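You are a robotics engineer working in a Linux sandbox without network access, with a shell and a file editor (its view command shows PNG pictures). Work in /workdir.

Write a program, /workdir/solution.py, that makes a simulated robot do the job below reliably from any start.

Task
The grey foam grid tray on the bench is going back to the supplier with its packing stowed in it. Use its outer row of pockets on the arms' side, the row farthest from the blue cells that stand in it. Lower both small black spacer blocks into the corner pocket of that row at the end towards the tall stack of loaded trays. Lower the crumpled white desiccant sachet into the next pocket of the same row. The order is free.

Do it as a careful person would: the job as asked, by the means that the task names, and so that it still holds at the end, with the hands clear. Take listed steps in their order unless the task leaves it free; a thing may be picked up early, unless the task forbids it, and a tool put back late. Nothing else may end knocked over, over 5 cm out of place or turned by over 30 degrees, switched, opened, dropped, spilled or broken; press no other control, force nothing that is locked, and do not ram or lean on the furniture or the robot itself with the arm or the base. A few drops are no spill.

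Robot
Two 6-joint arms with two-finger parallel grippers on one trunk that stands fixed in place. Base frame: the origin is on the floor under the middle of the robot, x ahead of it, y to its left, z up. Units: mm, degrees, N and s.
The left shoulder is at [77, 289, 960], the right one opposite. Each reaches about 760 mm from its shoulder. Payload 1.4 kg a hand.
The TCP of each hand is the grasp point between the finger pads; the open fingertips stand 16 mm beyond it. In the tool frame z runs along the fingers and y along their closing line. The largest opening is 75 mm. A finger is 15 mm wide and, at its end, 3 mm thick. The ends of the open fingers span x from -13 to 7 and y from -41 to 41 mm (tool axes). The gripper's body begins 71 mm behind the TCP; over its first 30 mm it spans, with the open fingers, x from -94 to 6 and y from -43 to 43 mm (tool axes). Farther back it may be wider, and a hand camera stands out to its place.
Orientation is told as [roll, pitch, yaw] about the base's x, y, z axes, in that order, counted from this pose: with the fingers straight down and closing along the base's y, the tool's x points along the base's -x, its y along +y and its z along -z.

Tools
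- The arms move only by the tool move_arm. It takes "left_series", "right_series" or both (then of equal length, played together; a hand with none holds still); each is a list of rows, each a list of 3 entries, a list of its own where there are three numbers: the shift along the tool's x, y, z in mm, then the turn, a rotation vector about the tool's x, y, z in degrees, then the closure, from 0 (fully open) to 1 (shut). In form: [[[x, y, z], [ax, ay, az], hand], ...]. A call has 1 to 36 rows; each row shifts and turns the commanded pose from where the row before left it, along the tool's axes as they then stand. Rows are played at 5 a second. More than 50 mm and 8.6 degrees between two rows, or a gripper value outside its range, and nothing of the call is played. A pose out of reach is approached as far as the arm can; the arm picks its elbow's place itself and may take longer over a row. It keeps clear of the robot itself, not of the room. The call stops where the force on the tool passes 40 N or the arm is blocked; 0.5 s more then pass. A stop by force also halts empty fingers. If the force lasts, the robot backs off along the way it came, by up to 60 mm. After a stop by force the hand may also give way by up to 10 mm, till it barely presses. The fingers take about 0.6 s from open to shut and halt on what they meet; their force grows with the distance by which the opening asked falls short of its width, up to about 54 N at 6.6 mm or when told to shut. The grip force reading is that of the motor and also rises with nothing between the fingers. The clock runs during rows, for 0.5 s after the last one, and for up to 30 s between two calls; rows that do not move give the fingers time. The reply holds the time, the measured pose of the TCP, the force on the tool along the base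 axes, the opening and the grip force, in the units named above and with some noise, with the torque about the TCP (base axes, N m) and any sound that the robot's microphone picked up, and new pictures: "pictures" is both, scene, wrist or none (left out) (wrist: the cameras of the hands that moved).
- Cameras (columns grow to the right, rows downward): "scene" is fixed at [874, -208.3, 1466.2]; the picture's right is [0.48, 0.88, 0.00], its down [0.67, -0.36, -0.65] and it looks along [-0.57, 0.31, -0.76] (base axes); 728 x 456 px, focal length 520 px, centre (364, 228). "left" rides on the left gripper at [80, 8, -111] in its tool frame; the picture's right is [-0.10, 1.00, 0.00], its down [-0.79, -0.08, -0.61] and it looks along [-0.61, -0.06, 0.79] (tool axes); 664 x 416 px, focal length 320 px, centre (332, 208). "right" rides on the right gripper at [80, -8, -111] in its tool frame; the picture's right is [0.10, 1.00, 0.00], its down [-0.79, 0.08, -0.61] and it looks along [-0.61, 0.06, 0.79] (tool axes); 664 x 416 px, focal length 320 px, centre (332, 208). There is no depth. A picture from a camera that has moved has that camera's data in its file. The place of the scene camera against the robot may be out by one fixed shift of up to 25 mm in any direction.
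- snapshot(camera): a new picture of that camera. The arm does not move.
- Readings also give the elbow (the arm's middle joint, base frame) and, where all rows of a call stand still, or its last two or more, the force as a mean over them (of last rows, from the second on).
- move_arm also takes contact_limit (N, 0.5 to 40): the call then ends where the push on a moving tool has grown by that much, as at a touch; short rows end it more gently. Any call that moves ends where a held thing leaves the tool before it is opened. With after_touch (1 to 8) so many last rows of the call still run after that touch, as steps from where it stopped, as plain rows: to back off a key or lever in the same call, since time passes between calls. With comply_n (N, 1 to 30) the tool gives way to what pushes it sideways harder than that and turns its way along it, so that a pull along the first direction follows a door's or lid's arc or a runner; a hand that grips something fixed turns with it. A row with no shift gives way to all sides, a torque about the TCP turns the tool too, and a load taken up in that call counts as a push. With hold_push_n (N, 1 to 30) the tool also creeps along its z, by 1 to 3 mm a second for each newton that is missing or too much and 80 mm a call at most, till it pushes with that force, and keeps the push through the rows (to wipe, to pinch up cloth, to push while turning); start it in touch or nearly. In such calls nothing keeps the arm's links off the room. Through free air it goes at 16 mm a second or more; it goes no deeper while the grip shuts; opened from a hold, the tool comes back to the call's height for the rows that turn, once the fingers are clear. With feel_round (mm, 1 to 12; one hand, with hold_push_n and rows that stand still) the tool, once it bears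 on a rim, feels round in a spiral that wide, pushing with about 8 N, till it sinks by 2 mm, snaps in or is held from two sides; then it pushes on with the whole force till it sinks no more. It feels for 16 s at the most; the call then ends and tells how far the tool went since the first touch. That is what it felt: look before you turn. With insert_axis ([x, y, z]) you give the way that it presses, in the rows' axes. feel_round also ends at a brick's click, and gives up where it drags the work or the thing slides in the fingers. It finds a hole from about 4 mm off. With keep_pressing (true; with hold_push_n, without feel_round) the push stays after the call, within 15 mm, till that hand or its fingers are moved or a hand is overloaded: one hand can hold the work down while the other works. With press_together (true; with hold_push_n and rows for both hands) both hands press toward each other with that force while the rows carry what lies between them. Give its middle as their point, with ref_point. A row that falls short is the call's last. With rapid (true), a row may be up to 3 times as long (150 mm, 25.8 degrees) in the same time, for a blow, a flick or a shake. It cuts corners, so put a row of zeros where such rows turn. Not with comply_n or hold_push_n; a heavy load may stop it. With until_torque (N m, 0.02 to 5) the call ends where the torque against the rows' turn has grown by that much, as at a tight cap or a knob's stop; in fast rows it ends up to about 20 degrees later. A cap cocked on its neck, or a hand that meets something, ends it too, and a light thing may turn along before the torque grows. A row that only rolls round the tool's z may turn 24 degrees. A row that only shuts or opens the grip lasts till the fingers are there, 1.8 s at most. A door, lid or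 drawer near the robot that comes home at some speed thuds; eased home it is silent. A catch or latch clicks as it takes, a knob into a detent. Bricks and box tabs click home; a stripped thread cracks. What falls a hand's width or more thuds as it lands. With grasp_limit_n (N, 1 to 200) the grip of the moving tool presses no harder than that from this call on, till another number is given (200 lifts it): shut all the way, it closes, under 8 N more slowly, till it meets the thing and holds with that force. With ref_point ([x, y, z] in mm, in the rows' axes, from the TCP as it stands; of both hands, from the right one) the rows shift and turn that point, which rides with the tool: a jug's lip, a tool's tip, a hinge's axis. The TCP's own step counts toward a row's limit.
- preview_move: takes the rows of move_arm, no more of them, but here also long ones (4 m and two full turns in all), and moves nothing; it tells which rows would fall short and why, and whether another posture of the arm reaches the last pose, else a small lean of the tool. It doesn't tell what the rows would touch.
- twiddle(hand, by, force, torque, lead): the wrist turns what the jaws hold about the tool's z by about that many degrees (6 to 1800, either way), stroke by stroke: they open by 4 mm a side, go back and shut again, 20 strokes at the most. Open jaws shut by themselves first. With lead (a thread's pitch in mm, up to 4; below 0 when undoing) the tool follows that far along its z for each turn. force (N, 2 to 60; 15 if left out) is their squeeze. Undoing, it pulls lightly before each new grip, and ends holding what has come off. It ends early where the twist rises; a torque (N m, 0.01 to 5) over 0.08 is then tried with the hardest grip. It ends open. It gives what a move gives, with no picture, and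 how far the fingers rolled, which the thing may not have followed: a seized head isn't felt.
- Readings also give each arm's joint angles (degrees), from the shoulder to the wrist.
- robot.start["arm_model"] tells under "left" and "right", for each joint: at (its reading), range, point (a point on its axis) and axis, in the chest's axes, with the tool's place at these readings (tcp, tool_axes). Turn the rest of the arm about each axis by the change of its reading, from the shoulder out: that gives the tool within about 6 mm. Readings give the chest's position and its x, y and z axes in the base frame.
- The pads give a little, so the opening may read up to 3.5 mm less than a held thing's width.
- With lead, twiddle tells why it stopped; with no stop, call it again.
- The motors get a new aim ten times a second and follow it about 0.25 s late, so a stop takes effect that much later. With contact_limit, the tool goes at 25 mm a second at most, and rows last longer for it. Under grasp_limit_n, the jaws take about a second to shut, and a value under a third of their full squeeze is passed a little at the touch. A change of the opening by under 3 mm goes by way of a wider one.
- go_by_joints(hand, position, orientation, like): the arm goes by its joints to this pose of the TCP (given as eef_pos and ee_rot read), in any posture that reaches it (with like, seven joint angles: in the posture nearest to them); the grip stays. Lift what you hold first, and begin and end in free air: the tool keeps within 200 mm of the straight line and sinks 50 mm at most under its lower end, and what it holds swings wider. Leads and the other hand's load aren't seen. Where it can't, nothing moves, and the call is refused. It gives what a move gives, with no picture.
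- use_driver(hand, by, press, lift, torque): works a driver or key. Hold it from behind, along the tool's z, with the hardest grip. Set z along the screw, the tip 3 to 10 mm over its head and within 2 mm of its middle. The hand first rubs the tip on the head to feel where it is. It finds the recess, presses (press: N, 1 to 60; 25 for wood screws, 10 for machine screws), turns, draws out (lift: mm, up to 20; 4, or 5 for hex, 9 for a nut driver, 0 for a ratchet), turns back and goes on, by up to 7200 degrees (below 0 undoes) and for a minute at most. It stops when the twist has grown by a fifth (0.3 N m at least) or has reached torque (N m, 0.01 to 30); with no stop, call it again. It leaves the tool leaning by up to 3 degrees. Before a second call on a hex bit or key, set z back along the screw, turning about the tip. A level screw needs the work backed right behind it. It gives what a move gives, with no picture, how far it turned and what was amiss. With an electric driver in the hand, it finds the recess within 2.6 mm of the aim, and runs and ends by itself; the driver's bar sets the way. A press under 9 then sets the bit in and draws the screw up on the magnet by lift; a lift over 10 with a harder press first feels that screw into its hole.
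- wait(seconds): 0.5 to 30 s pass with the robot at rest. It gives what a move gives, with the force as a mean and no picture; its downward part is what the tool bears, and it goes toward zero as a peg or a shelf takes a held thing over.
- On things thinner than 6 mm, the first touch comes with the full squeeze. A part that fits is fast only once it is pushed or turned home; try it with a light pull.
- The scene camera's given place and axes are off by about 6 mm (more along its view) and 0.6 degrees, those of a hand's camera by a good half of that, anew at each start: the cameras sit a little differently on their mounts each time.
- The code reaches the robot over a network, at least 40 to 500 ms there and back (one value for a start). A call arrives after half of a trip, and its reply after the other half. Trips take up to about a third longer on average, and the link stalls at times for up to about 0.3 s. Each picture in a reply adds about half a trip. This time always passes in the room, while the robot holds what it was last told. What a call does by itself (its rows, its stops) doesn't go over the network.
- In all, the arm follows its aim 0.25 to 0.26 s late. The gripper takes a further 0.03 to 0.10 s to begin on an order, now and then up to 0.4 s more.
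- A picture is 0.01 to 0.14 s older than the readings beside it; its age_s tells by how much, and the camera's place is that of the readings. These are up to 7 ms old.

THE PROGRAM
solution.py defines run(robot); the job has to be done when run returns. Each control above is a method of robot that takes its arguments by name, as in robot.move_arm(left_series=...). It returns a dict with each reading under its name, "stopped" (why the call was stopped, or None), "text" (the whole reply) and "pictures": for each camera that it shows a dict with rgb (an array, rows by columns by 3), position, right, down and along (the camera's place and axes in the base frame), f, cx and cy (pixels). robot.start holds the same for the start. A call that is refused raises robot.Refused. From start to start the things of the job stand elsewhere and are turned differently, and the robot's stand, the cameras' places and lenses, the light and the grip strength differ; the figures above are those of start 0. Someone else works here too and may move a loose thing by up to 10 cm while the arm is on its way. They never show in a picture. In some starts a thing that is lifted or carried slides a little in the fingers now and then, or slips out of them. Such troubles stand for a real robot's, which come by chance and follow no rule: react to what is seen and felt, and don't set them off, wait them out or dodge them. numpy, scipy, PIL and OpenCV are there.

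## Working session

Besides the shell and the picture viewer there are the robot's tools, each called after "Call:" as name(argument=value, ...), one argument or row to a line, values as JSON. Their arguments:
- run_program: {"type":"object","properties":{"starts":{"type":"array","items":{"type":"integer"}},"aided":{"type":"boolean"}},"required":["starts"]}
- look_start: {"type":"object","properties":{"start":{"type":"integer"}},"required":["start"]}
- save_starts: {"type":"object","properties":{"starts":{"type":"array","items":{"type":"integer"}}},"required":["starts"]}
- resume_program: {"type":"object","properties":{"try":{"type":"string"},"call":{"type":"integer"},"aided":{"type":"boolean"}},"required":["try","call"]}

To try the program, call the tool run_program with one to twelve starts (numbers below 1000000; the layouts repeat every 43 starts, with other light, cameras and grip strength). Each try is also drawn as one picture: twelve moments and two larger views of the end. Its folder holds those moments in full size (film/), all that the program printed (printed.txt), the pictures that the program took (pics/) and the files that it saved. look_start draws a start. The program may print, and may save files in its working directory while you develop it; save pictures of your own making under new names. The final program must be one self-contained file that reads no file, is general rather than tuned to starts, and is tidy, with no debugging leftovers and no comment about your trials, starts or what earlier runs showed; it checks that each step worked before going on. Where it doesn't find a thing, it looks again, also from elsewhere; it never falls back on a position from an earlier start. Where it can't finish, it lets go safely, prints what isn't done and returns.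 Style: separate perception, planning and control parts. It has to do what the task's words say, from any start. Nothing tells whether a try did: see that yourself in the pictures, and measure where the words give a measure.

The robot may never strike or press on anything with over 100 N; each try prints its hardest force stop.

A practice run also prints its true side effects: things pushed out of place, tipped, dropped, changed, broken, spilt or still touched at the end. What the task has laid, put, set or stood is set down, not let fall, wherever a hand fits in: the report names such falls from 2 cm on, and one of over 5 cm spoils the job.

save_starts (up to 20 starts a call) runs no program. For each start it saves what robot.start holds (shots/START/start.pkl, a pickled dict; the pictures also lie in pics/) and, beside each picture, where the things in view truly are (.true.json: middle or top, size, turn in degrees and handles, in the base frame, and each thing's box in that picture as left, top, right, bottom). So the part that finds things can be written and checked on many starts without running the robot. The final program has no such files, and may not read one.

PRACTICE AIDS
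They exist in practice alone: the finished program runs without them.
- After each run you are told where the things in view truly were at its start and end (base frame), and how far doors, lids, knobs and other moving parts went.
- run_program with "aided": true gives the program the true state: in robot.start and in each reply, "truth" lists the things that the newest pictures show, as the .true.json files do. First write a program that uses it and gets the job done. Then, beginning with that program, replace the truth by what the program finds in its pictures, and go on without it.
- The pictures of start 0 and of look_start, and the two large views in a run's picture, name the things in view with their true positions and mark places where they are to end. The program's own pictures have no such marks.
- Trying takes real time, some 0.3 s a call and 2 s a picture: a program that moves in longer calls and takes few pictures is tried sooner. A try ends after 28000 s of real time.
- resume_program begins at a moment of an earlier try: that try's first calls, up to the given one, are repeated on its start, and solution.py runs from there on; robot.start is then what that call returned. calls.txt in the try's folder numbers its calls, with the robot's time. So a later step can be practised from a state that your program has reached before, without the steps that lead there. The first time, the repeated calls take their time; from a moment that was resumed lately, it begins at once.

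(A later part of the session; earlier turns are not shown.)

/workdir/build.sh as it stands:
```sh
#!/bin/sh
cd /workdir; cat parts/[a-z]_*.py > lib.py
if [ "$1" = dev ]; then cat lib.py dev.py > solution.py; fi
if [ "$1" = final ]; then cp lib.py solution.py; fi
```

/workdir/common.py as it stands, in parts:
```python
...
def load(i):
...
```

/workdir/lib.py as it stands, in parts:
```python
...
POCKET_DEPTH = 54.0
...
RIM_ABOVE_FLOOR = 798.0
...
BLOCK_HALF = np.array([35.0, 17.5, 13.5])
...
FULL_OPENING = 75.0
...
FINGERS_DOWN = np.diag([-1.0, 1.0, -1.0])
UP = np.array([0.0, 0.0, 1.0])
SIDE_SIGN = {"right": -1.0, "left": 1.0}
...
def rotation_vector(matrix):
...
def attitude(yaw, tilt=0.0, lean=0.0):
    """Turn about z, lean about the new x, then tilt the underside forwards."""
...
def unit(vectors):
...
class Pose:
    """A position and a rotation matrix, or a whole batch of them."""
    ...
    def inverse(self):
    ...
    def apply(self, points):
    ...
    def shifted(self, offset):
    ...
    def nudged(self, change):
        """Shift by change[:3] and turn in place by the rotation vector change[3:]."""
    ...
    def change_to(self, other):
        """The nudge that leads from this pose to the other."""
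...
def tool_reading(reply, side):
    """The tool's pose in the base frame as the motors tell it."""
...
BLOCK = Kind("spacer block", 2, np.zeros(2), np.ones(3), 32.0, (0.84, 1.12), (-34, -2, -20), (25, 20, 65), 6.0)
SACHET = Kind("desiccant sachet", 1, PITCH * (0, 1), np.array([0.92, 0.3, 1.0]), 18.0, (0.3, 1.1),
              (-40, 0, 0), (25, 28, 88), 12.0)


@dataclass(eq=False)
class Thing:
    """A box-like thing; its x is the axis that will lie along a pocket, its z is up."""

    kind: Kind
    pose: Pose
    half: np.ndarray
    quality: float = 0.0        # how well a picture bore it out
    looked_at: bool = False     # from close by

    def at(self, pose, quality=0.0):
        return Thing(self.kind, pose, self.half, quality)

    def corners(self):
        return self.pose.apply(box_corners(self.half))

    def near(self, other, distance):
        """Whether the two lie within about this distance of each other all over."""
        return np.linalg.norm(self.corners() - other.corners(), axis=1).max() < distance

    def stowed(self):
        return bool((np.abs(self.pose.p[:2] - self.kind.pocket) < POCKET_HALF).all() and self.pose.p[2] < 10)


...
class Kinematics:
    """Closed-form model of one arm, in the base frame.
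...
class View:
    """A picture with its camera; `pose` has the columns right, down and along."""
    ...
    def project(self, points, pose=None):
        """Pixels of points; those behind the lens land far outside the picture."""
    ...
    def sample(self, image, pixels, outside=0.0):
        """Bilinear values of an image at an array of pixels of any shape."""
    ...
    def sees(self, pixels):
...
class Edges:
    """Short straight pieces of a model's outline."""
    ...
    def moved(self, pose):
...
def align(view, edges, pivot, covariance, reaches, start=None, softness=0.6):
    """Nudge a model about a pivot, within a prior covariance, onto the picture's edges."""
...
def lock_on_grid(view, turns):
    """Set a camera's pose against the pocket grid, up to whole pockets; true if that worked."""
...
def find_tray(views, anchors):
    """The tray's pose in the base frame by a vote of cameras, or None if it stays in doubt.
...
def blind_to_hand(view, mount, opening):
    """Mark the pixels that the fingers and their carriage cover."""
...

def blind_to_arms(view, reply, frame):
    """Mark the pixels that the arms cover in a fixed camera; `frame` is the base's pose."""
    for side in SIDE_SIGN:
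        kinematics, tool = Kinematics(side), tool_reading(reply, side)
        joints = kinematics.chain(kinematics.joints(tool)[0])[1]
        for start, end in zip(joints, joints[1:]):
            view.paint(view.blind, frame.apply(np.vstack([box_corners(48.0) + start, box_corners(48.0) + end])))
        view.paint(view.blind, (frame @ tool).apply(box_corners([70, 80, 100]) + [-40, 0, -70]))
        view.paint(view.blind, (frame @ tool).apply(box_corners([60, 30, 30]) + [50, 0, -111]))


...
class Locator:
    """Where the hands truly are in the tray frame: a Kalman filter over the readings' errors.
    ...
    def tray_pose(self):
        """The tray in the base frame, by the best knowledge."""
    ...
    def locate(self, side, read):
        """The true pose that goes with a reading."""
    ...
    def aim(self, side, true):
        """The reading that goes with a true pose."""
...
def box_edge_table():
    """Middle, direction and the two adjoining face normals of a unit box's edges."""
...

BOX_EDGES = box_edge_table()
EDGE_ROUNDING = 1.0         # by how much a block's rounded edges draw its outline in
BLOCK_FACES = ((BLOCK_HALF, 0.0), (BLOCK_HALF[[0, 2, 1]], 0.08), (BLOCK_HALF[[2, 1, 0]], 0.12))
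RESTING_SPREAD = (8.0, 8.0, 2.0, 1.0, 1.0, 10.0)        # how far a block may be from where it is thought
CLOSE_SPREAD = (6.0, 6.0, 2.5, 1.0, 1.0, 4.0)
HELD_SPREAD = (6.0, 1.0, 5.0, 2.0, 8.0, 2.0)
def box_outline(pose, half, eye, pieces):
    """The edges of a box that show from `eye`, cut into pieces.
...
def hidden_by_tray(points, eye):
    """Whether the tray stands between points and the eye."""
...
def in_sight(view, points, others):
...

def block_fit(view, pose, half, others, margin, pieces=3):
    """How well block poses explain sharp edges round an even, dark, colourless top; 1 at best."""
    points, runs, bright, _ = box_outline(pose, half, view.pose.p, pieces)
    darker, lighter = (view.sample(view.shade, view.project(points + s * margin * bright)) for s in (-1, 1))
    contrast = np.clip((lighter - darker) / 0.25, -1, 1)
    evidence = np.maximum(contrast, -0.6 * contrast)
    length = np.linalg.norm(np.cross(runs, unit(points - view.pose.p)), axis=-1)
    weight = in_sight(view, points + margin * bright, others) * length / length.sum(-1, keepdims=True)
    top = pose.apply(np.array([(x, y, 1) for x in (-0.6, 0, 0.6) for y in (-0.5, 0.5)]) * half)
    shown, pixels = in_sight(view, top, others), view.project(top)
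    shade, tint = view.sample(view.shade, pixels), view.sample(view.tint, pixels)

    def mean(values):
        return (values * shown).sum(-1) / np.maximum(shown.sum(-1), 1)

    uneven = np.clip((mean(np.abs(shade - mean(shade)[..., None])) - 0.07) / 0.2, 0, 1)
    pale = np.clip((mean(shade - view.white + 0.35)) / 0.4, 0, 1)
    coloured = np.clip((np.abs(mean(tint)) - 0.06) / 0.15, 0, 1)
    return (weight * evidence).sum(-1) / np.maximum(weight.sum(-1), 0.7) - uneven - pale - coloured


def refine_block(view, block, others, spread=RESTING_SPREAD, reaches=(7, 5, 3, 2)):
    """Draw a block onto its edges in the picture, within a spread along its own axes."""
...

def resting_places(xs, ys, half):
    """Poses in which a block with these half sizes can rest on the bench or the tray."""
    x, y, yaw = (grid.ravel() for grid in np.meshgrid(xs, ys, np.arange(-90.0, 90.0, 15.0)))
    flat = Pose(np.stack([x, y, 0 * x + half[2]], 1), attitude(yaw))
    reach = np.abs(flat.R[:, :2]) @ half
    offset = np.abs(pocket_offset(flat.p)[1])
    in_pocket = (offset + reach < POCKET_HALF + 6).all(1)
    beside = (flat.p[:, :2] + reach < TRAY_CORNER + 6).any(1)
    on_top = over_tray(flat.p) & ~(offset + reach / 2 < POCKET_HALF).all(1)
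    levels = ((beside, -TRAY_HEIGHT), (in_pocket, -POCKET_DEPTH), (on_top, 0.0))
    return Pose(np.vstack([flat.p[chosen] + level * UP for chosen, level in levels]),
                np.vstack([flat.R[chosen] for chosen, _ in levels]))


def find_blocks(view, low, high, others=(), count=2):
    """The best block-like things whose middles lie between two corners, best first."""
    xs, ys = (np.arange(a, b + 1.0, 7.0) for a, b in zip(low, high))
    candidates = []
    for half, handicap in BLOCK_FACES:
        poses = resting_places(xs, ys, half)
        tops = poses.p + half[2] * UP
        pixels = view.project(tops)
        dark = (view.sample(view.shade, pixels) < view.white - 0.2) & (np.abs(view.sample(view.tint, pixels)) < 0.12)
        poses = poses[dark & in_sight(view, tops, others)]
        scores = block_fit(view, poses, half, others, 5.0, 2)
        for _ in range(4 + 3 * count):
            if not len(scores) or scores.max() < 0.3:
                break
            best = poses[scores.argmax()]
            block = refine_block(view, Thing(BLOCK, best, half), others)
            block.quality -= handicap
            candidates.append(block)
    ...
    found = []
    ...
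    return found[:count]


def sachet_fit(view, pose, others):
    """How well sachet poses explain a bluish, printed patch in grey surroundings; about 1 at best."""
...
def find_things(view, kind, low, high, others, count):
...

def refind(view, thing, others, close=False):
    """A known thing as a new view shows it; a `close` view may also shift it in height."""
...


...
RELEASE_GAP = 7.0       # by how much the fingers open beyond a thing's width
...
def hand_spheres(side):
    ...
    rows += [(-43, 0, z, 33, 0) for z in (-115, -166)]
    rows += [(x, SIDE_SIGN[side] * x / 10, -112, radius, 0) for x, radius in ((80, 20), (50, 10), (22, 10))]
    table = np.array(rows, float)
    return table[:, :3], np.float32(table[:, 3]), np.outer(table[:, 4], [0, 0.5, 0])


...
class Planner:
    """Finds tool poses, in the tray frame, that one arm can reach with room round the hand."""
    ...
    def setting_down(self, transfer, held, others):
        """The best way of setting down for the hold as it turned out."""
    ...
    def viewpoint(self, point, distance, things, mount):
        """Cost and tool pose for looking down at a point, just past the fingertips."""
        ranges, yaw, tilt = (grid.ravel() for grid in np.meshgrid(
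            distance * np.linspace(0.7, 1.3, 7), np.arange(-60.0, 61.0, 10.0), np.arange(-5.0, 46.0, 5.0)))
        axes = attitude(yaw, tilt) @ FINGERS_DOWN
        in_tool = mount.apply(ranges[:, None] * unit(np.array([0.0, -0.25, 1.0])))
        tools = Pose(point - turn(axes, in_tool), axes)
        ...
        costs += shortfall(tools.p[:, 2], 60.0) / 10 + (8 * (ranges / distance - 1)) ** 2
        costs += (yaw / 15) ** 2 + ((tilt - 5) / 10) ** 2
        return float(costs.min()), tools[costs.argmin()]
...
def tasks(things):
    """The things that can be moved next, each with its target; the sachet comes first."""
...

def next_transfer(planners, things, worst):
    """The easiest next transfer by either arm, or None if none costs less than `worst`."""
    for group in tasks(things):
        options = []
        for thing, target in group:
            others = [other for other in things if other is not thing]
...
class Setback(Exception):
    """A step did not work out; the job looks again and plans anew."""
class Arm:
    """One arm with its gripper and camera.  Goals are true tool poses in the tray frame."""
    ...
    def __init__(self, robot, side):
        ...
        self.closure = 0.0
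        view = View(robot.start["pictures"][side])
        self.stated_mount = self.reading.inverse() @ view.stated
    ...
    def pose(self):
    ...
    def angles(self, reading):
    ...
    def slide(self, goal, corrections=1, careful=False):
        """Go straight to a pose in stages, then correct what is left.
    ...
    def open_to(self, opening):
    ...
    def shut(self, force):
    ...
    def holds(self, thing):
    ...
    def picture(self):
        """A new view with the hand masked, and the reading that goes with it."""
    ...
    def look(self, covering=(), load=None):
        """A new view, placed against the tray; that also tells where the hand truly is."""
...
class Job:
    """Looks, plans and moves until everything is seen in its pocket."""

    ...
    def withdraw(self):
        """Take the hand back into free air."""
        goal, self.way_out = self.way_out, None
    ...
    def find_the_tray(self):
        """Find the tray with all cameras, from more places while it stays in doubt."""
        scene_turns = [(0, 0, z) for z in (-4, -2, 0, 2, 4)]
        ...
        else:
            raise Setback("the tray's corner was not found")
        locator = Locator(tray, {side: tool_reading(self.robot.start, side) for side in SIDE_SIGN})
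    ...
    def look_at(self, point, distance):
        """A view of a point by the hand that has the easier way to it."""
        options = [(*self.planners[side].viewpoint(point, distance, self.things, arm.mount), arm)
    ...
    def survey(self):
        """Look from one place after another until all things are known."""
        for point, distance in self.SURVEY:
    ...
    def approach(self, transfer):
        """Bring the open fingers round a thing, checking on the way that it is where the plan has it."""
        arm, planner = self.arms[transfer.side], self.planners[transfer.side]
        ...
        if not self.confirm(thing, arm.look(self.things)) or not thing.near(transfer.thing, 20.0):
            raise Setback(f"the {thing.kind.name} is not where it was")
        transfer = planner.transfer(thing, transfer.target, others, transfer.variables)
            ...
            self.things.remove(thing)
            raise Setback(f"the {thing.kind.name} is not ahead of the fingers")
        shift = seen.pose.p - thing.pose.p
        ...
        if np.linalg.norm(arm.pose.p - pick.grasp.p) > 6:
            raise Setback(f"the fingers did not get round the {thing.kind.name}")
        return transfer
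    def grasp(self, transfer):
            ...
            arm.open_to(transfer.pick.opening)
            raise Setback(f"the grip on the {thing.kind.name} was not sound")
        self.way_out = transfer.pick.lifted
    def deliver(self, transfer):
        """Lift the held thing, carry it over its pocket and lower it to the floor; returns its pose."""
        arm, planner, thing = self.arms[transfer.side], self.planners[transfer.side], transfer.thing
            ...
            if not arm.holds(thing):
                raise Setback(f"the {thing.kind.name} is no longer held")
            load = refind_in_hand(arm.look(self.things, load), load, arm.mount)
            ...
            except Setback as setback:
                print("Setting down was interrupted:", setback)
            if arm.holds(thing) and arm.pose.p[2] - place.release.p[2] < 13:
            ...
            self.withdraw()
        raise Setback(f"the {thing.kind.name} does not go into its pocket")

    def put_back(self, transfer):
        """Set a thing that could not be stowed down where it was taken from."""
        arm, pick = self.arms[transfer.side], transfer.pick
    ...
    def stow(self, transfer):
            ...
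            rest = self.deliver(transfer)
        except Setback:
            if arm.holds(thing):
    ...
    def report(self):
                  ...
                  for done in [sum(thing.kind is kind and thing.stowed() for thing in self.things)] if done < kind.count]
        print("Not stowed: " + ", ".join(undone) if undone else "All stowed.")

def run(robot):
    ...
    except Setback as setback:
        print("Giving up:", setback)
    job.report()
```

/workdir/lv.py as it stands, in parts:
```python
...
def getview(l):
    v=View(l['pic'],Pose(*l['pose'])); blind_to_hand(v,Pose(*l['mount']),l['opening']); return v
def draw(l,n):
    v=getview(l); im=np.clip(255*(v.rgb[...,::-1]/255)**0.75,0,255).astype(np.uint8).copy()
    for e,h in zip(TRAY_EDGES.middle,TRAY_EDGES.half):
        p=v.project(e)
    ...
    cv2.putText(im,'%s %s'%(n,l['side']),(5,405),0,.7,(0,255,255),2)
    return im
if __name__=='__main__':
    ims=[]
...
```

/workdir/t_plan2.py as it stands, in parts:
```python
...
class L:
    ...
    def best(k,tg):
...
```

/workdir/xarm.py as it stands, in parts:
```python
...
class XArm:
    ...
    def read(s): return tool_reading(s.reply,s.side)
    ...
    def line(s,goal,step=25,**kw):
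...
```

View /workdir/v/a.png

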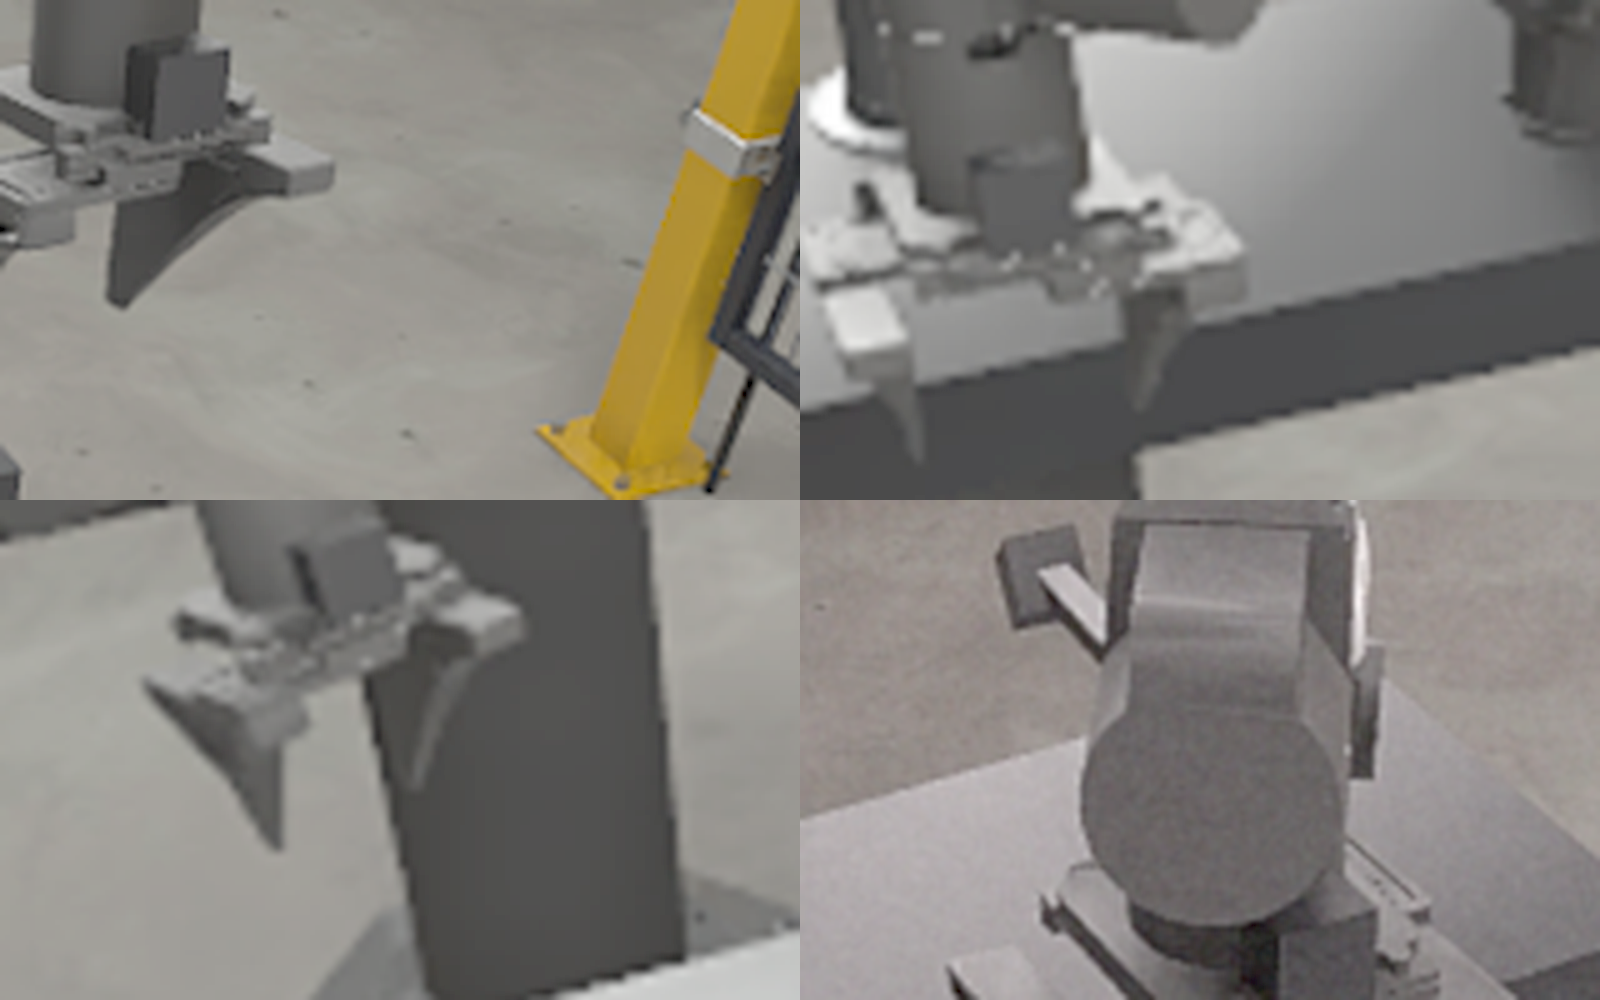

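```bash
cd /workdir && export OMP_NUM_THREADS=1 && cat > t_sep.py <<'E'
from lv import *
np.set_printoptions(suppress=True,precision=1,linewidth=200)
slot=Pose([159,-66.5,28.5])
for run,first,far,near,sa in (('010_start0',4,(8,(38,7)),(19,(-43.5,0)),(-10,123.5)),('010_start1',4,(8,(38,4)),(17,(-43,0)),(-9,124)),('010_start6',4,(8,(39,1)),(12,(-44,1)),(-9,124)),('010_start13',99,(99,(38,0)),(99,(-43,0)),(-9,124))):
    L=pickle.load(open(f'runs/{run}/log.pkl','rb'))['looks']
    out={k:[] for k in ('slot+','slot-','sa+','sa-','far+','far-','near+','near-')}
    for n,l in enumerate(L[:30]):
        if l['opening']<45: continue
        v=getview(l)
        def vis(P): return v.sees(v.project(P.p+[0,0,14]))&(v.pose.p[2]>10)
        if vis(slot): out['slot+' if n<first else 'slot-'].append(round(float(sachet_fit(v,slot,[])),2))
        P=Pose([*sa,-6.5])
        if vis(P): out['sa+' if n>=first else 'sa-'].append(round(float(sachet_fit(v,P,[])),2))
        F=Thing(BLOCK,Pose([*far[1],-40.5]),BLOCK_HALF); N=Thing(BLOCK,Pose([*near[1],-40.5]),BLOCK_HALF)
        for nm,T,k,o in (('far',F,far[0],[N]*(n>=near[0])),('near',N,near[0],[F]*(n>=far[0]))):
            if vis(T.pose) and not hidden_by_tray(T.pose.p+[0,0,13],v.pose.p):
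                r=refine_block(v,T,o,(4,4,1,.5,.5,4),(5,3,2)); out[nm+('+' if n>=k else '-')].append((n,round(r.quality,2),round(float(np.linalg.norm(r.pose.p-T.pose.p)))))
    print(run); [print('  ',k,x) for k,x in out.items()]
E
python t_sep.py; python - <<'E'
from lib import *
from common import load
import pickle
D=pickle.load(open('views.pkl','rb'))
np.set_printoptions(suppress=True,precision=0,linewidth=200)
ims=[]
out=[]
for i,n,pic,p,R,bl in D:
    if n!='scene' or i>42: continue
    v=View(pic,Pose(p,R))
    pts=np.array([[38,0,-27],[-43,0,-27],[-9,124.6,10],[159,-66,30]],float)
    out.append((i,''.join('x' if a else '.' for a in v.sees(v.project(pts))&~hidden_by_tray(pts,p))))
    if len(ims)<12:
        xs,ys=np.meshgrid(np.arange(-250,400,2.),np.arange(-50,-500,-2.))
        ims.append(v.sample(v.rgb,v.project(np.stack([xs,ys,0*xs-98],-1))))
print(out)
a=np.vstack([np.hstack(ims[i:i+4]) for i in range(0,12,4)]).astype(np.uint8).copy()
for k in range(4):
    cv2.line(a,(k*325+50,0),(k*325+50,700),(255,0,0),1)
for k in range(3):
    cv2.line(a,(0,k*225+150),(1300,k*225+150),(255,0,0),1)
cv2.imwrite('v/a.png',a[...,::-1])
E
```

```text
010_start0
   slot+ [0.91, 0.67, 0.81]
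   slot- [-0.0, -0.0, -0.0, -0.0, -0.0, -0.0, -0.0, 0.0, 0.0, 0.0]
   sa+ [0.73, 0.77, 0.8, 0.86, 0.91, 0.9, 0.77, 0.88, 0.88, 0.76, 0.69, 0.9, 0.68]
   sa- [0.0]
   far+ [(8, 0.76, 2), (11, 0.71, 1), (12, 0.83, 1), (15, 0.69, 1), (19, 0.64, 2), (20, 0.49, 2), (22, 0.85, 1), (23, 0.36, 5), (24, 0.82, 1), (26, 0.74, 3), (28, 0.48, 2), (29, 0.44, 2)]
   far- [(0, -0.77, 2), (4, -0.48, 0)]
   near+ [(19, 0.53, 1), (20, 0.39, 3), (22, 0.3, 1), (23, 0.28, 1), (24, 0.67, 1), (27, 0.19, 0), (29, 0.51, 3)]
   near- [(0, -0.08, 2), (4, -0.06, 0), (8, 0.06, 0), (11, -0.12, 1), (12, 0.26, 2), (15, -0.18, 2)]
010_start1
   slot+ [0.87, 0.7, 0.79]
   slot- [0.0, -0.0, -0.0, -0.0, -0.0, -0.0, 0.0, 0.0]
   sa+ [0.67, 0.94, 0.87, 0.89, 0.73, 0.78, 0.87, 0.9, 0.85, 0.72, 0.79, 0.94, 0.79, 0.67]
   sa- [0.0]
   far+ [(8, 0.68, 1), (9, 0.45, 4), (11, 0.63, 2), (12, 0.7, 3), (13, 0.66, 1), (14, 0.44, 3), (17, 0.55, 4), (18, 0.42, 3), (19, 0.8, 1), (20, 0.32, 4), (21, 0.78, 2), (22, 0.56, 4), (24, 0.55, 0), (25, 0.45, 3), (27, 0.27, 2)]
   far- [(0, -0.59, 3), (4, -0.7, 1)]
   near+ [(17, 0.32, 1), (18, 0.49, 1), (19, 0.27, 1), (20, 0.21, 1), (21, 0.56, 2), (22, 0.19, 0), (23, 0.18, 0), (25, 0.32, 5), (27, 0.14, 0)]
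   near- [(0, 0.25, 0), (4, -0.04, 0), (8, 0.14, 0), (11, 0.14, 0), (12, 0.01, 0), (13, 0.15, 1)]
010_start6
   slot+ [0.9, 0.65, 0.74]
   slot- [-0.0, -0.0]
   sa+ [0.65, 0.53, 0.75, 0.8, 0.66, 0.76, 0.68]
   sa- [-0.0]
   far+ [(8, 0.68, 2), (12, 0.52, 1), (13, 0.47, 3), (14, 0.47, 3), (15, 0.63, 2), (16, 0.58, 1), (17, 0.82, 3)]
   far- [(0, -0.24, 1), (4, -0.46, 1)]
   near+ [(12, 0.39, 1), (13, 0.3, 2), (14, 0.61, 2), (15, 0.36, 0), (17, 0.86, 2)]
   near- [(0, -0.18, 2), (4, -0.01, 1), (8, 0.03, 1)]
010_start13
   slot+ [0.85, 1.04, 0.59, 0.88, 0.67, 0.46, 0.89, 0.73, 0.46, 0.88, 1.02, 0.66, 0.88, 0.81, 0.56, 0.83, 1.07, 0.65, 0.9, 1.04, 0.67, 0.86, 0.91, 0.64, 0.83, 0.89, 0.53, 0.86, 1.07, 0.62]
   slot- []
   sa+ []
   sa- [-0.0, -0.0, -0.0, 0.0, -0.0, -0.0, -0.0, -0.0, -0.0, -0.0]
   far+ []
   far- [(0, -0.49, 1), (3, -0.59, 2), (6, -0.38, 2), (9, -0.38, 3), (12, -0.45, 2), (15, -0.42, 2), (18, -0.36, 2), (21, -0.43, 3), (24, -0.55, 4), (27, -0.37, 2)]
   near+ []
   near- [(0, -0.25, 0), (3, -0.23, 0), (6, -0.19, 0), (9, -0.21, 0), (12, -0.18, 0), (15, -0.25, 0), (18, -0.24, 0), (21, -0.21, 0), (24, -0.21, 0), (27, -0.21, 0)]
[(0, 'xxxx'), (1, 'xxxx'), (2, 'xxxx'), (3, 'xxxx'), (4, 'xxxx'), (5, 'xxxx'), (6, 'xxxx'), (7, 'xxxx'), (8, 'xxxx'), (9, 'xxxx'), (10, 'xxxx'), (11, 'xxxx'), (12, 'xxxx'), (13, 'xxxx'), (14, 'xxxx'), (15, 'xxxx'), (16, 'xxxx'), (17, 'xxxx'), (18, 'xxxx'), (19, 'xxxx'), (20, 'xxxx'), (21, 'xxxx'), (22, 'xxxx'), (23, 'xxxx'), (24, 'xxxx'), (25, 'xxxx'), (26, 'xxxx'), (27, 'xxxx'), (28, 'xxxx'), (29, 'xxxx'), (30, 'xxxx'), (31, 'xxxx'), (32, 'xxxx'), (33, 'xxxx'), (34, 'xxxx'), (35, 'xxxx'), (36, 'xxxx'), (37, 'xxxx'), (38, 'xxxx'), (39, 'xxxx'), (40, 'xxxx'), (41, 'xxxx'), (42, 'xxxx')]
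```

View /workdir/v/a.png

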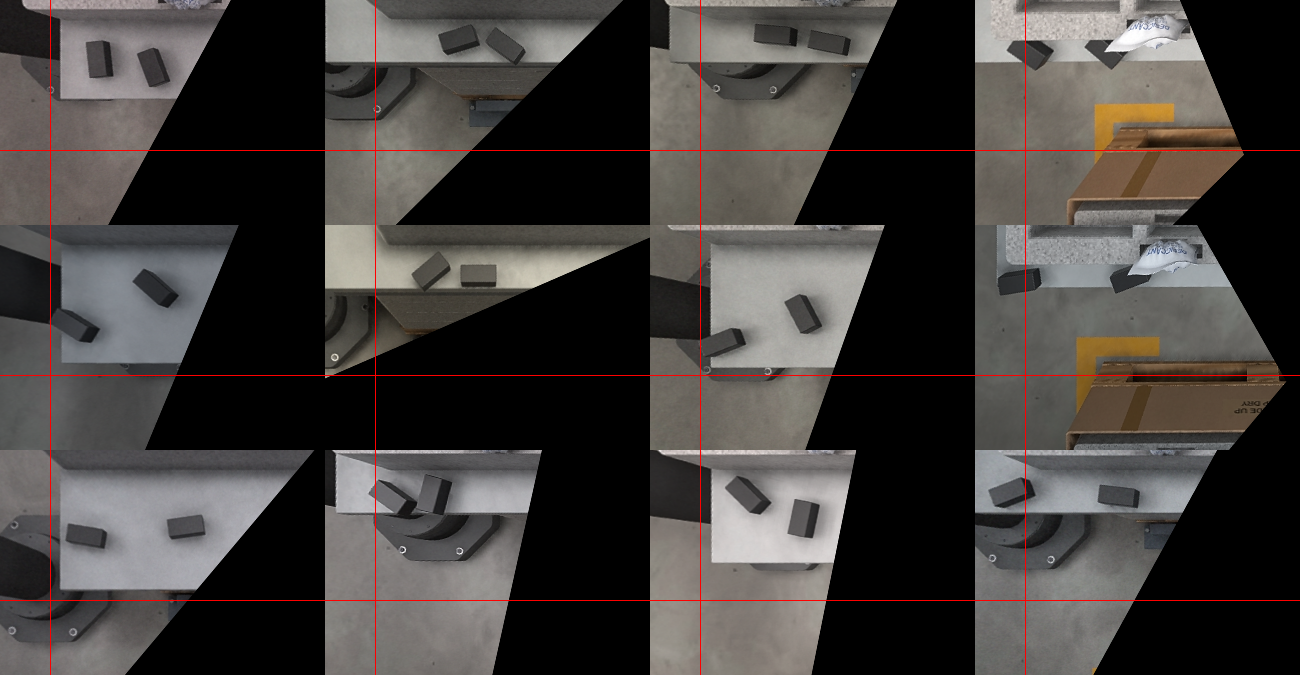

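```bash
cd /workdir && python - <<'E'
import re
def sub(path, old, new, count=1):
    s=open(path).read(); assert s.count(old)>=1,(path,old); open(path,'w').write(s.replace(old,new,count))
A,D,F,H='parts/a_geometry.py','parts/d_things.py','parts/f_planning.py','parts/h_job.py'
sub(A,"    looked_at: bool = False     # from close by\n","")
sub(F,"""    rows += [(x, SIDE_SIGN[side] * x / 10, -112, radius, 0) for x, radius in ((80, 20), (50, 10), (22, 10))]
""","""    rows += [(x, SIDE_SIGN[side] * x / 10, z, radius, 0)            # the camera on its bracket
             for x, z, radius in ((86, -119, 22), (55, -118, 10), (22, -118, 10))]
""")
sub(F,"np.arange(-5.0, 46.0, 5.0)))","np.arange(-10.0, 46.0, 5.0)))")
sub(F,"np.array([0.0, -0.25, 1.0])","np.array([0.0, -0.34, 1.0])")
sub(F,"costs += (yaw / 15) ** 2 + ((tilt - 5) / 10) ** 2","costs += (yaw / 15) ** 2 + (tilt / 10) ** 2")

s=open(D).read()
a=s.index("def block_fit("); b=s.index("def resting_places(")
s=s[:a]+'''def outline_fit(view, pose, half, others, margin, pieces):
    """How well block poses explain sharp edges round a dark patch; 1 at best."""
    points, runs, bright, _ = box_outline(pose, half, view.pose.p, pieces)
    darker, lighter = (view.sample(view.shade, view.project(points + s * margin * bright)) for s in (-1, 1))
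    contrast = np.clip((lighter - darker) / 0.25, -1, 1)
    evidence = np.maximum(contrast, -0.6 * contrast)
    length = np.linalg.norm(np.cross(runs, unit(points - view.pose.p)), axis=-1)
    weight = in_sight(view, points + margin * bright, others) * length / length.sum(-1, keepdims=True)
    return (weight * evidence).sum(-1) / np.maximum(weight.sum(-1), 0.7)


def top_flaws(view, pose, half, others):
    """How much speaks against an even, dark, colourless top at block poses; 0 at best."""
    top = pose.apply(np.array([(x, y, 1) for x in (-0.6, 0, 0.6) for y in (-0.5, 0.5)]) * half)
    shown, pixels = in_sight(view, top, others), view.project(top)
    shade, tint = view.sample(view.shade, pixels), view.sample(view.tint, pixels)

    def mean(values):
        return (values * shown).sum(-1) / np.maximum(shown.sum(-1), 1)

    uneven = np.clip((mean(np.abs(shade - mean(shade)[..., None])) - 0.07) / 0.2, 0, 1)
    pale = np.clip((mean(shade - view.white + 0.35)) / 0.4, 0, 1)
    coloured = np.clip((np.abs(mean(tint)) - 0.06) / 0.15, 0, 1)
    return uneven + pale + coloured


def fit_outline(view, block, others, spread, reaches):
    """Draw a block onto its edges in the picture, within a spread along its own axes."""
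    frame = np.kron(np.eye(2), block.pose.R)
    covariance = frame @ np.diag(np.square(spread)) @ frame.T
    change = np.zeros(6)
    for reach in reaches:
        pose = block.pose.nudged(change)
        points, runs, bright, crease = box_outline(pose, block.half, view.pose.p, 5)
        edges = Edges(points, 0.8 * runs, bright, crease)[in_sight(view, points, others)]
        change = align(view, edges.moved(block.pose @ pose.inverse()), block.pose.p, covariance, [reach], change).change
    pose = block.pose.nudged(change)
    pixel = np.linalg.norm(pose.p - view.pose.p) / view.focal
    return block.at(pose, float(outline_fit(view, pose, block.half, others, 1.0 + 1.3 * pixel, 6)))


def fit_block(view, block, others, spread=RESTING_SPREAD, reaches=(7, 5, 3, 2)):
    """Fit a block's outline, and judge its top as well."""
    block = fit_outline(view, block, others, spread, reaches)
    return block.at(block.pose, block.quality - float(top_flaws(view, block.pose, block.half, others)))


'''+s[b:]
s=s.replace("scores = block_fit(view, poses, half, others, 5.0, 2)","scores = outline_fit(view, poses, half, others, 5.0, 2) - top_flaws(view, poses, half, others)")
s=s.replace("block = refine_block(view, Thing(BLOCK, best, half), others)","block = fit_block(view, Thing(BLOCK, best, half), others)")
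s=s.replace("CLOSE_SPREAD = (","STOWED_SPREAD = (4.0, 4.0, 1.0, 0.5, 0.5, 4.0)\nCLOSE_SPREAD = (")
s=s[:s.index("def refind(")]+'''def refind(view, thing, others):
    """A known thing as a new view shows it, in its place or near by; None if it does not."""
    least = PRESENT if thing.stowed() else LIKELY
    if thing.kind is SACHET:
        same, enough = thing.at(thing.pose, float(sachet_fit(view, thing.pose, others))), 0.5
    elif thing.stowed():
        same, enough = fit_block(view, thing, others, STOWED_SPREAD, (5, 3, 2)), PRESENT
    else:
        same, enough = fit_block(view, thing, others, RESTING_SPREAD, (11, 7, 5, 3, 2)), SURE
    if same.quality > enough:
        return same
    near_by = find_things(view, thing.kind, thing.pose.p[:2] - 30, thing.pose.p[:2] + 30, others, 1)
    candidates = [other for other in near_by if other.quality > LIKELY] + [same] * (same.quality > least)
    return max(candidates, key=lambda candidate: candidate.quality, default=None)


def refind_close(view, thing, others):
    """A thing just ahead of the fingers, in the hand's shadow; None if it is not there."""
    if thing.kind is SACHET:
        return thing if sachet_fit(view, thing.pose, others) > 0.2 else None
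    seen = fit_outline(view, thing, others, CLOSE_SPREAD, (11, 7, 5, 3, 2))
    return seen if seen.quality > 0.5 and seen.near(thing, 14.0) else None


def refind_in_hand(view, load, mount):
    """A held thing in the tool frame, as the hand's camera shows it."""
    if load.kind is not BLOCK:
        return load
    tool = view.pose @ mount.inverse()
    seen = fit_outline(view, load.at(tool @ load.pose), (), HELD_SPREAD, (15, 11, 7, 5, 3, 2))
    return load.at(tool.inverse() @ seen.pose, seen.quality) if seen.quality > 0.55 else load
'''
s=s.replace("BOX_EDGES = box_edge_table()\n","BOX_EDGES = box_edge_table()\nSURE, LIKELY, PRESENT = 0.8, 0.6, 0.36      # fits that do for a new find, a doubtful one, a thing just set down\n")
open(D,'w').write(s)

s=open(F).read()
a=s.index("def next_transfer(")
s=s[:a]+'''def next_transfer(planners, things, worst, postponed=None):
    """The easiest next transfer by either arm, or None if none costs less than `worst`."""
    for group in sorted(tasks(things), key=lambda group: any(thing.kind is postponed for thing, _ in group)):
'''+s[s.index("        options = []\n        for thing, target in group"):]
open(F,'w').write(s)
E
cat > parts/h_job.py <<'E'


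# ======================================================================
# The job
# ======================================================================

class Job:
    """Looks, plans and moves until everything is seen in its pocket."""

    ATTEMPTS = 16
    WORST_PLAN = 150.0
    REGION = (np.array([-190.0, -380.0]), np.array([330.0, 270.0]))
    SURVEY = (((-50, -190, -98), 450), None, ((80, -70, 0), 400), ((-20, 60, -27), 400), ((130, -190, -98), 380),
              ((-90, -170, -98), 300), ((150, 60, -27), 380), ((-20, 200, -27), 380), ((-30, -290, -98), 380))

    def __init__(self, robot):
        self.robot = robot
        self.arms = {side: Arm(robot, side) for side in SIDE_SIGN}
        self.planners = {}
        self.scene_pose = None
        self.things = []
        self.lost_at = None         # where a thing last went missing
        self.busy = None            # the arm that is not parked
        self.way_out = None         # a free pose to which that arm can slide back

    # ---- arms

    @staticmethod
    def parking(side):
        return Pose([280.0, 350.0 * SIDE_SIGN[side], 1030.0], attitude(0.0, 10.0) @ FINGERS_DOWN)

    def travel(self, arm, goal, load=None):
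        if self.busy not in (None, arm):
            self.park()
        self.busy = arm
        arch = self.planners[arm.side].arch(arm.pose, goal, arm.opening, self.things, load)
        arm.travel(arm.locator.aim(arm.side, goal), arch, 35.0 if load is None else 20.0)

    def park(self):
        arm = self.busy
        if arm is not None:
            self.travel(arm, arm.locator.locate(arm.side, self.parking(arm.side)))
            self.busy = None

    def withdraw(self):
        """Take the hand back into free air."""
        if self.way_out is not None:
            self.busy.slide(self.way_out)
            self.way_out = None

    # ---- looking

    def scene_view(self, frame):
        """A view by the fixed camera with the arms masked; `frame` is the base's pose."""
        view = View(self.robot.snapshot(camera="scene")["pictures"]["scene"], self.scene_pose)
        blind_to_arms(view, [arm.reading for arm in self.arms.values()], frame)
        return view

    def find_the_tray(self):
        """Find the tray with all cameras, from more places while it stays in doubt."""
        scene_turns = [(0, 0, z) for z in (-4, -2, 0, 2, 4)]
        spins = (-4.5, -1.5, 1.5, 4.5)
        hand_turns = [(x, y, z) for x in spins for y in (-3, 0, 3) for z in spins]
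        sightings = []

        def sight(arm, view, reading):
            if lock_on_grid(view, hand_turns):
                sightings.append((arm, view, reading))

        for side, arm in self.arms.items():
            view = View(self.robot.start["pictures"][side])
            blind_to_hand(view, arm.mount, FULL_OPENING)
            sight(arm, view, arm.reading)
        for side, arm in self.arms.items():
            arm.travel(self.parking(side))
        scene = self.scene_view(Pose())
        along = scene.stated.R[:, 2]
        focus = scene.stated.p + along * (RIM_ABOVE_FLOOR - scene.stated.p[2]) / along[2]
        fixed = [(scene, focus)] * lock_on_grid(scene, scene_turns)
        arm = self.arms["right"]
        for x, y in ((300, -60), (300, 60), (380, -120), (260, 0)):
            arm.travel(Pose([x, y, 1010.0], attitude(0.0, 10.0) @ FINGERS_DOWN))
            sight(arm, *arm.picture())
            voters = [(view, reading.p) for _, view, reading in sightings] + fixed
            tray = find_tray([view for view, _ in voters], [anchor for _, anchor in voters])
            if tray is not None:
                break
        else:
            raise Setback("the tray's corner was not found")
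        self.busy = arm
        self.scene_pose = scene.pose if fixed else tray.inverse() @ scene.stated
        locator = Locator(tray, {side: tool_reading(self.robot.start, side) for side in SIDE_SIGN})
        for arm, view, reading in sightings:
            locator.fix(arm.side, reading, view, arm.mount, view.pose)
        for side, arm in self.arms.items():
            arm.locator, self.planners[side] = locator, Planner(side, locator)

    def others(self, thing):
        return [other for other in self.things if other is not thing]

    def missing(self, kind):
        return kind.count - sum(thing.kind is kind for thing in self.things)

    def forget(self, thing):
        self.things.remove(thing)
        self.lost_at = thing.pose.p

    def overview(self):
        """A view by the fixed camera, with the arms out of the way."""
        self.park()
        return self.scene_view(self.arms["right"].locator.tray_pose().inverse())

    def look_at(self, point, distance):
        """A view of a point by the hand that has the easier way to it."""
        options = [(*self.planners[side].viewpoint(np.array(point, float), distance, self.things, arm.mount), arm)
                   for side, arm in self.arms.items()]
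        _, goal, arm = min(options, key=lambda option: option[0] + 4.0 * (option[2] is not self.busy))
        arm.closure = 0.0
        self.travel(arm, goal)
        return arm.look(self.things)

    def confirm(self, thing, view):
        """Update a thing from a view of it; false if the view does not show it."""
        found = refind(view, thing, self.others(thing))
        if found is not None:
            thing.pose, thing.half, thing.quality = found.pose, found.half, found.quality
        return found is not None

    def inspect(self, thing, distance=270.0):
        return self.confirm(thing, self.look_at(thing.pose.p, distance))

    def search(self, view):
        """Take up the missing things that a view shows; doubtful ones need a close look too."""
        found = []
        for kind in KINDS:
            if self.missing(kind):
                new = find_things(view, kind, *self.REGION, self.things + found, self.missing(kind))
                found += [thing for thing in new if thing.quality > LIKELY]
        self.things += found
        for thing in found:
            if thing.quality < SURE and not self.inspect(thing):
                self.things.remove(thing)

    def survey(self):
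        """Look from one place after another until all things are known."""
        places = self.SURVEY if self.lost_at is None else (((*self.lost_at[:2], -50), 380), *self.SURVEY)
        self.lost_at = None
        for place in places:
            if any(self.missing(kind) for kind in KINDS):
                self.search(self.overview() if place is None else self.look_at(*place))

    def review(self):
        """Look over the stowed things with the hands clear; true if they are all still there."""
        view = self.overview()
        gone = [thing for thing in self.things
                if thing.stowed() and not (self.confirm(thing, view) or self.inspect(thing) or self.inspect(thing, 400.0))]
        for thing in gone:
            self.forget(thing)
        return not gone

    # ---- handling

    def approach(self, transfer):
        """Bring the open fingers round a thing, checking on the way that it is where the plan has it."""
        arm, planner = self.arms[transfer.side], self.planners[transfer.side]
        thing = min(self.things, key=lambda known: np.linalg.norm(known.pose.p - transfer.thing.pose.p))
        thing.pose, others = transfer.thing.pose, self.others(thing)
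        arm.closure = 0.0
        self.travel(arm, transfer.pick.hover)
        if not self.confirm(thing, arm.look(self.things)):
            self.forget(thing)
        if thing not in self.things or not thing.near(transfer.thing, 20.0):
            raise Setback(f"the {thing.kind.name} is not where it was")
        transfer = planner.transfer(thing, transfer.target, others, transfer.variables)
        pick = transfer.pick
        arm.closure = 1.0 - pick.opening / FULL_OPENING
        arm.slide(pick.hover)
        self.way_out = pick.hover
        back = unit(pick.hover.p - pick.grasp.p)
        arm.slide(pick.grasp.shifted(45.0 * back), careful=True)
        seen = refind_close(arm.look(self.things), thing, others)
        if seen is None:
            self.forget(thing)
            raise Setback(f"the {thing.kind.name} is not ahead of the fingers")
        shift = seen.pose.p - thing.pose.p
        pick.grasp, pick.lifted = pick.grasp.shifted(shift), pick.lifted.shifted(shift)
        arm.slide(pick.grasp.shifted(30.0 * back), careful=True)
        arm.slide(pick.grasp, corrections=2, careful=True)
        if np.linalg.norm(arm.pose.p - pick.grasp.p) > 6:
            raise Setback(f"the fingers did not get round the {thing.kind.name}")
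        return transfer

    def grasp(self, transfer):
        arm, thing = self.arms[transfer.side], transfer.thing
        self.forget(thing)
        arm.shut(thing.kind.force)
        if not arm.holds(thing):
            arm.open_to(transfer.pick.opening)
            raise Setback(f"the grip on the {thing.kind.name} was not sound")
        self.way_out = transfer.pick.lifted

    def deliver(self, transfer):
        """Lift the held thing, carry it over its pocket and lower it to the floor; returns its pose."""
        arm, planner, thing = self.arms[transfer.side], self.planners[transfer.side], transfer.thing
        load = thing.at(transfer.pick.held)
        self.withdraw()
        place = planner.setting_down(transfer, load.pose, self.things)
        self.travel(arm, place.above.shifted(6.0 * UP), load)
        for most_height in (13.0, 13.0, 32.0):
            if not arm.holds(thing):
                raise Setback(f"the {thing.kind.name} is no longer held")
            load = refind_in_hand(arm.look(self.things, load), load, arm.mount)
            place = planner.setting_down(transfer, load.pose, self.things)
            arm.slide(place.above, corrections=0)
            self.way_out = place.above
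            try:
                arm.slide(place.release, careful=True)
            except Setback as setback:
                print("Setting down was interrupted:", setback)
            if arm.holds(thing) and arm.pose.p[2] - place.release.p[2] < most_height:
                return arm.pose @ load.pose
            self.withdraw()
        raise Setback(f"the {thing.kind.name} does not go into its pocket")

    def put_back(self, transfer):
        """Set a thing that could not be stowed down where it was taken from."""
        arm, pick = self.arms[transfer.side], transfer.pick
        self.withdraw()
        self.travel(arm, pick.lifted, transfer.thing.at(pick.held))
        try:
            arm.slide(pick.grasp, careful=True)
        finally:
            arm.open_to(pick.opening)
            self.way_out = pick.hover

    def stow(self, transfer):
        transfer = self.approach(transfer)
        arm, thing = self.arms[transfer.side], transfer.thing
        self.grasp(transfer)
        try:
            rest = self.deliver(transfer)
        except Setback:
            if arm.holds(thing):
                self.put_back(transfer)
            self.lost_at = arm.pose.p
            raise
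        arm.open_to(2 * thing.half[1] + RELEASE_GAP)
        yaw = np.degrees(np.arctan2(rest.R[1, 0], rest.R[0, 0]))
        placed = thing.at(Pose([*rest.p[:2], thing.half[2] - POCKET_DEPTH], attitude(yaw)))
        self.things.append(placed)
        self.withdraw()
        if not (self.inspect(placed) or self.confirm(placed, self.overview()) or self.inspect(placed, 400.0)):
            self.forget(placed)
            raise Setback(f"the {thing.kind.name} is not seen in its pocket")

    def work(self):
        self.find_the_tray()
        failures = []
        for _ in range(self.ATTEMPTS):
            transfer = None
            try:
                self.withdraw()
                self.survey()
                stubborn = failures[-1] if failures[-2:] == 2 * failures[-1:] != [] else None
                transfer = next_transfer(self.planners, self.things, self.WORST_PLAN, stubborn)
                if transfer is not None:
                    self.stow(transfer)
                    failures.clear()
                elif self.review():
                    break
            except Setback as setback:
                print("Setback:", setback)
                failures.append(transfer and transfer.thing.kind)
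        self.withdraw()
        self.park()

    def report(self):
        stowed = [thing.kind for thing in self.things if thing.stowed()]
        undone = [f"{kind.count - stowed.count(kind)} of {kind.count} {kind.name}"
                  for kind in KINDS if stowed.count(kind) < kind.count]
        print("Not stowed: " + ", ".join(undone) if undone else "All stowed.")


def run(robot):
    job = Job(robot)
    try:
        job.work()
    except Setback as setback:
        print("Giving up:", setback)
    job.report()
E
python - <<'E'
def sub(path, old, new, count=1):
    s=open(path).read(); assert s.count(old)>=1,(path,old); open(path,'w').write(s.replace(old,new,count))
sub('/workdir/parts/a_geometry.py',"(25, 28, 88), 12.0)\n","(25, 28, 88), 12.0)\nKINDS = (SACHET, BLOCK)\n")
sub('/workdir/parts/b_vision.py','''def blind_to_arms(view, reply, frame):
    """Mark the pixels that the arms cover in a fixed camera; `frame` is the base's pose."""
    for side in SIDE_SIGN:
        kinematics, tool = Kinematics(side), tool_reading(reply, side)
''','''def blind_to_arms(view, tools, frame):
    """Mark the pixels that the arms cover in a fixed camera; `frame` is the base's pose."""
    for side, tool in tools.items():
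        kinematics = Kinematics(side)
''')
sub('/workdir/parts/h_job.py',"[arm.reading for arm in self.arms.values()]","{side: arm.reading for side, arm in self.arms.items()}")
E
cat > dev.py <<'E'


# ---------------- development hooks ----------------
import pickle as _pickle, time as _time, traceback as _tb, builtins as _b
np.set_printoptions(suppress=True, linewidth=200, precision=1)
LOG = dict(moves=[], looks=[], fits=[])
_lines = []
def note(*a): _lines.append(' '.join(str(x) for x in a))
def print(*a): note(*a); _b.print(*[str(x)[:110] for x in a])
def _wrap(cls, name, after):
    old = getattr(cls, name) if isinstance(cls, type) else globals()[name]
    def new(*a, **k):
        t = _time.process_time(); r = old(*a, **k); after(r, a, k, _time.process_time() - t); return r
    setattr(cls, name, new) if isinstance(cls, type) else globals().__setitem__(name, new)
def _yaw(p): return np.degrees(np.arctan2(p.R[1, 0], p.R[0, 0]))
def _th(t): return t and '%s %s yaw %.0f up %.1f half %s q %.2f' % (t.kind.name[:6], t.pose.p, _yaw(t.pose), t.pose.R[2, 2], t.half[1:], t.quality)
_play = Arm.play
def play(s, poses, **o):
    before = (s.angles(s.command), s.angles(s.reading))
    try: _play(s, poses, **o)
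    except Setback as e:
        note('      STOP', e, 'F', s.reply[s.side + '_ft_force'], 'op', s.opening, 'at', s.pose.p if s.locator else ''); raise
    finally:
        LOG['moves'].append(dict(side=s.side, before=before, path=[s.angles(p) for p in poses], read=s.angles(s.reading), F=s.reply[s.side + '_ft_force'], op=s.opening, t=s.reply['time'], o=o))
        snd = [(k, v) for k, v in s.reply.items() if 'sound' in k or 'heard' in k]
        if snd: note('      SOUND', snd)
Arm.play = play
_wrap(Arm, 'slide', lambda r, a, k, t: note('   slide', a[0].side[0], 'to', a[1].p, 'miss', a[1].change_to(a[0].pose), 'lag', a[0].reading.p - a[0].command.p, 'F', np.array(a[0].reply[a[0].side + '_ft_force']), 'op', a[0].opening, 't', a[0].reply['time']))
_wrap(Arm, 'travel', lambda r, a, k, t: note('   travel', a[0].side[0], 'to', a[0].pose.p if a[0].locator else '', 'arch', a[2:3], 'miss', a[1].change_to(a[0].reading)[:3], 'op', a[0].opening, 't', a[0].reply['time']))
_wrap(Arm, 'step', lambda r, a, k, t: LOG['moves'][-1].update(miss=a[1].change_to(a[0].pose), goal=a[1].p))
_wrap(Arm, 'shut', lambda r, a, k, t: note('   shut', a[0].opening, a[0].reply[a[0].side + '_gripper_force']))
_wrap(Arm, 'open_to', lambda r, a, k, t: note('   open', a[1], a[0].opening))
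_fix = Locator.fix
def fix(s, side, read, view, mount, guess=None):
    b = s.locate(side, read); ok = _fix(s, side, read, view, mount, guess)
    note('   fix', side[0], ok, b.change_to(s.locate(side, read))); return ok
Locator.fix = fix
_view = View.__init__
def vinit(s, picture, pose=None):
    _view(s, picture, pose); s.picture = picture
View.__init__ = vinit
def _keep(v, **d):
    v.index = len(LOG['looks'])
    LOG['looks'].append(dict(pic=v.picture, pose=(v.pose.p, v.pose.R), fits=[], **d))
    note('   look', v.index, d['side'])
_wrap(Arm, 'look', lambda v, a, k, t: _keep(v, side=a[0].side, mount=(a[0].mount.p, a[0].mount.R), opening=a[0].opening, t=a[0].reply['time']))
_wrap(Job, 'overview', lambda v, a, k, t: _keep(v, side='scene', blind=v.blind > 0))
def _fit(v, ts, tag):
    if hasattr(v, 'index'): LOG['looks'][v.index]['fits'] += [(tag, t.kind.name, t.pose.p, t.pose.R, t.half, t.quality) for t in ts]
def _refound(tag):
    def after(r, a, k, t):
        note('  ', tag, _th(r) if r else 'NONE ' + _th(a[1]), 'moved', r and r.pose.p - a[1].pose.p); _fit(a[0], [r or a[1].at(a[1].pose)], tag)
        LOG['fits'].append((tag, getattr(a[0], 'index', None), bool(r), [(t.kind.name, t.pose.p, t.pose.R, t.half) for t in [a[1], *a[2]]]))
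    return after
_wrap(None, 'refind', _refound('refind'))
_wrap(None, 'refind_close', _refound('close'))
def _inhand(r, a, k, t):
    note('   in hand', a[1].pose.change_to(r.pose), 'q %.2f' % r.quality); _fit(a[0], [r.at(a[0].pose @ a[2].inverse() @ r.pose, r.quality)], 'hand')
_wrap(None, 'refind_in_hand', _inhand)
def _found(r, a, k, t):
    if a[3][0] - a[2][0] > 100: note('   found', [_th(x) for x in r], '%.1fs' % t); _fit(a[0], r, 'found')
_wrap(None, 'find_things', _found)
_wrap(None, 'next_transfer', lambda r, a, k, t: note('PLAN', r and (r.side, _th(r.thing), round(r.cost, 1)), r.variables.round() if r else '', '%.1fs' % t))
_wrap(None, 'find_tray', lambda r, a, k, t: note('TRAY', len(a[0]), r and r.p))
_wrap(Planner, 'setting_down', lambda r, a, k, t: note('   place', r.rest.p, rotation_vector(r.rest.R)))
_run = run
def run(robot):
    try: _run(robot)
    except Exception: _b.print(_tb.format_exc())
    print('cpu %.0f' % _time.process_time(), 'looks', len(LOG['looks']))
    _pickle.dump(LOG, open('log.pkl', 'wb')); open('log.txt', 'w').write('\n'.join(_lines) + '\n')
E
python - <<'E'
s=open('/workdir/lv.py').read()
s=s.replace("    v=View(l['pic'],Pose(*l['pose'])); blind_to_hand(v,Pose(*l['mount']),l['opening']); return v","""    v=View(l['pic'],Pose(*l['pose']))
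    if l['side']=='scene': v.blind=l['blind'].astype(np.float32)
    else: blind_to_hand(v,Pose(*l['mount']),l['opening'])
    return v""").replace("    return im\n","    return im if im.shape[1]==664 else cv2.resize(im,(664,416),interpolation=cv2.INTER_AREA)\n")
open('/workdir/lv.py','w').write(s)
E
./build.sh dev && python -m pyflakes lib.py 2>/dev/null; python -c "import solution"
```

```text
(no output)
```

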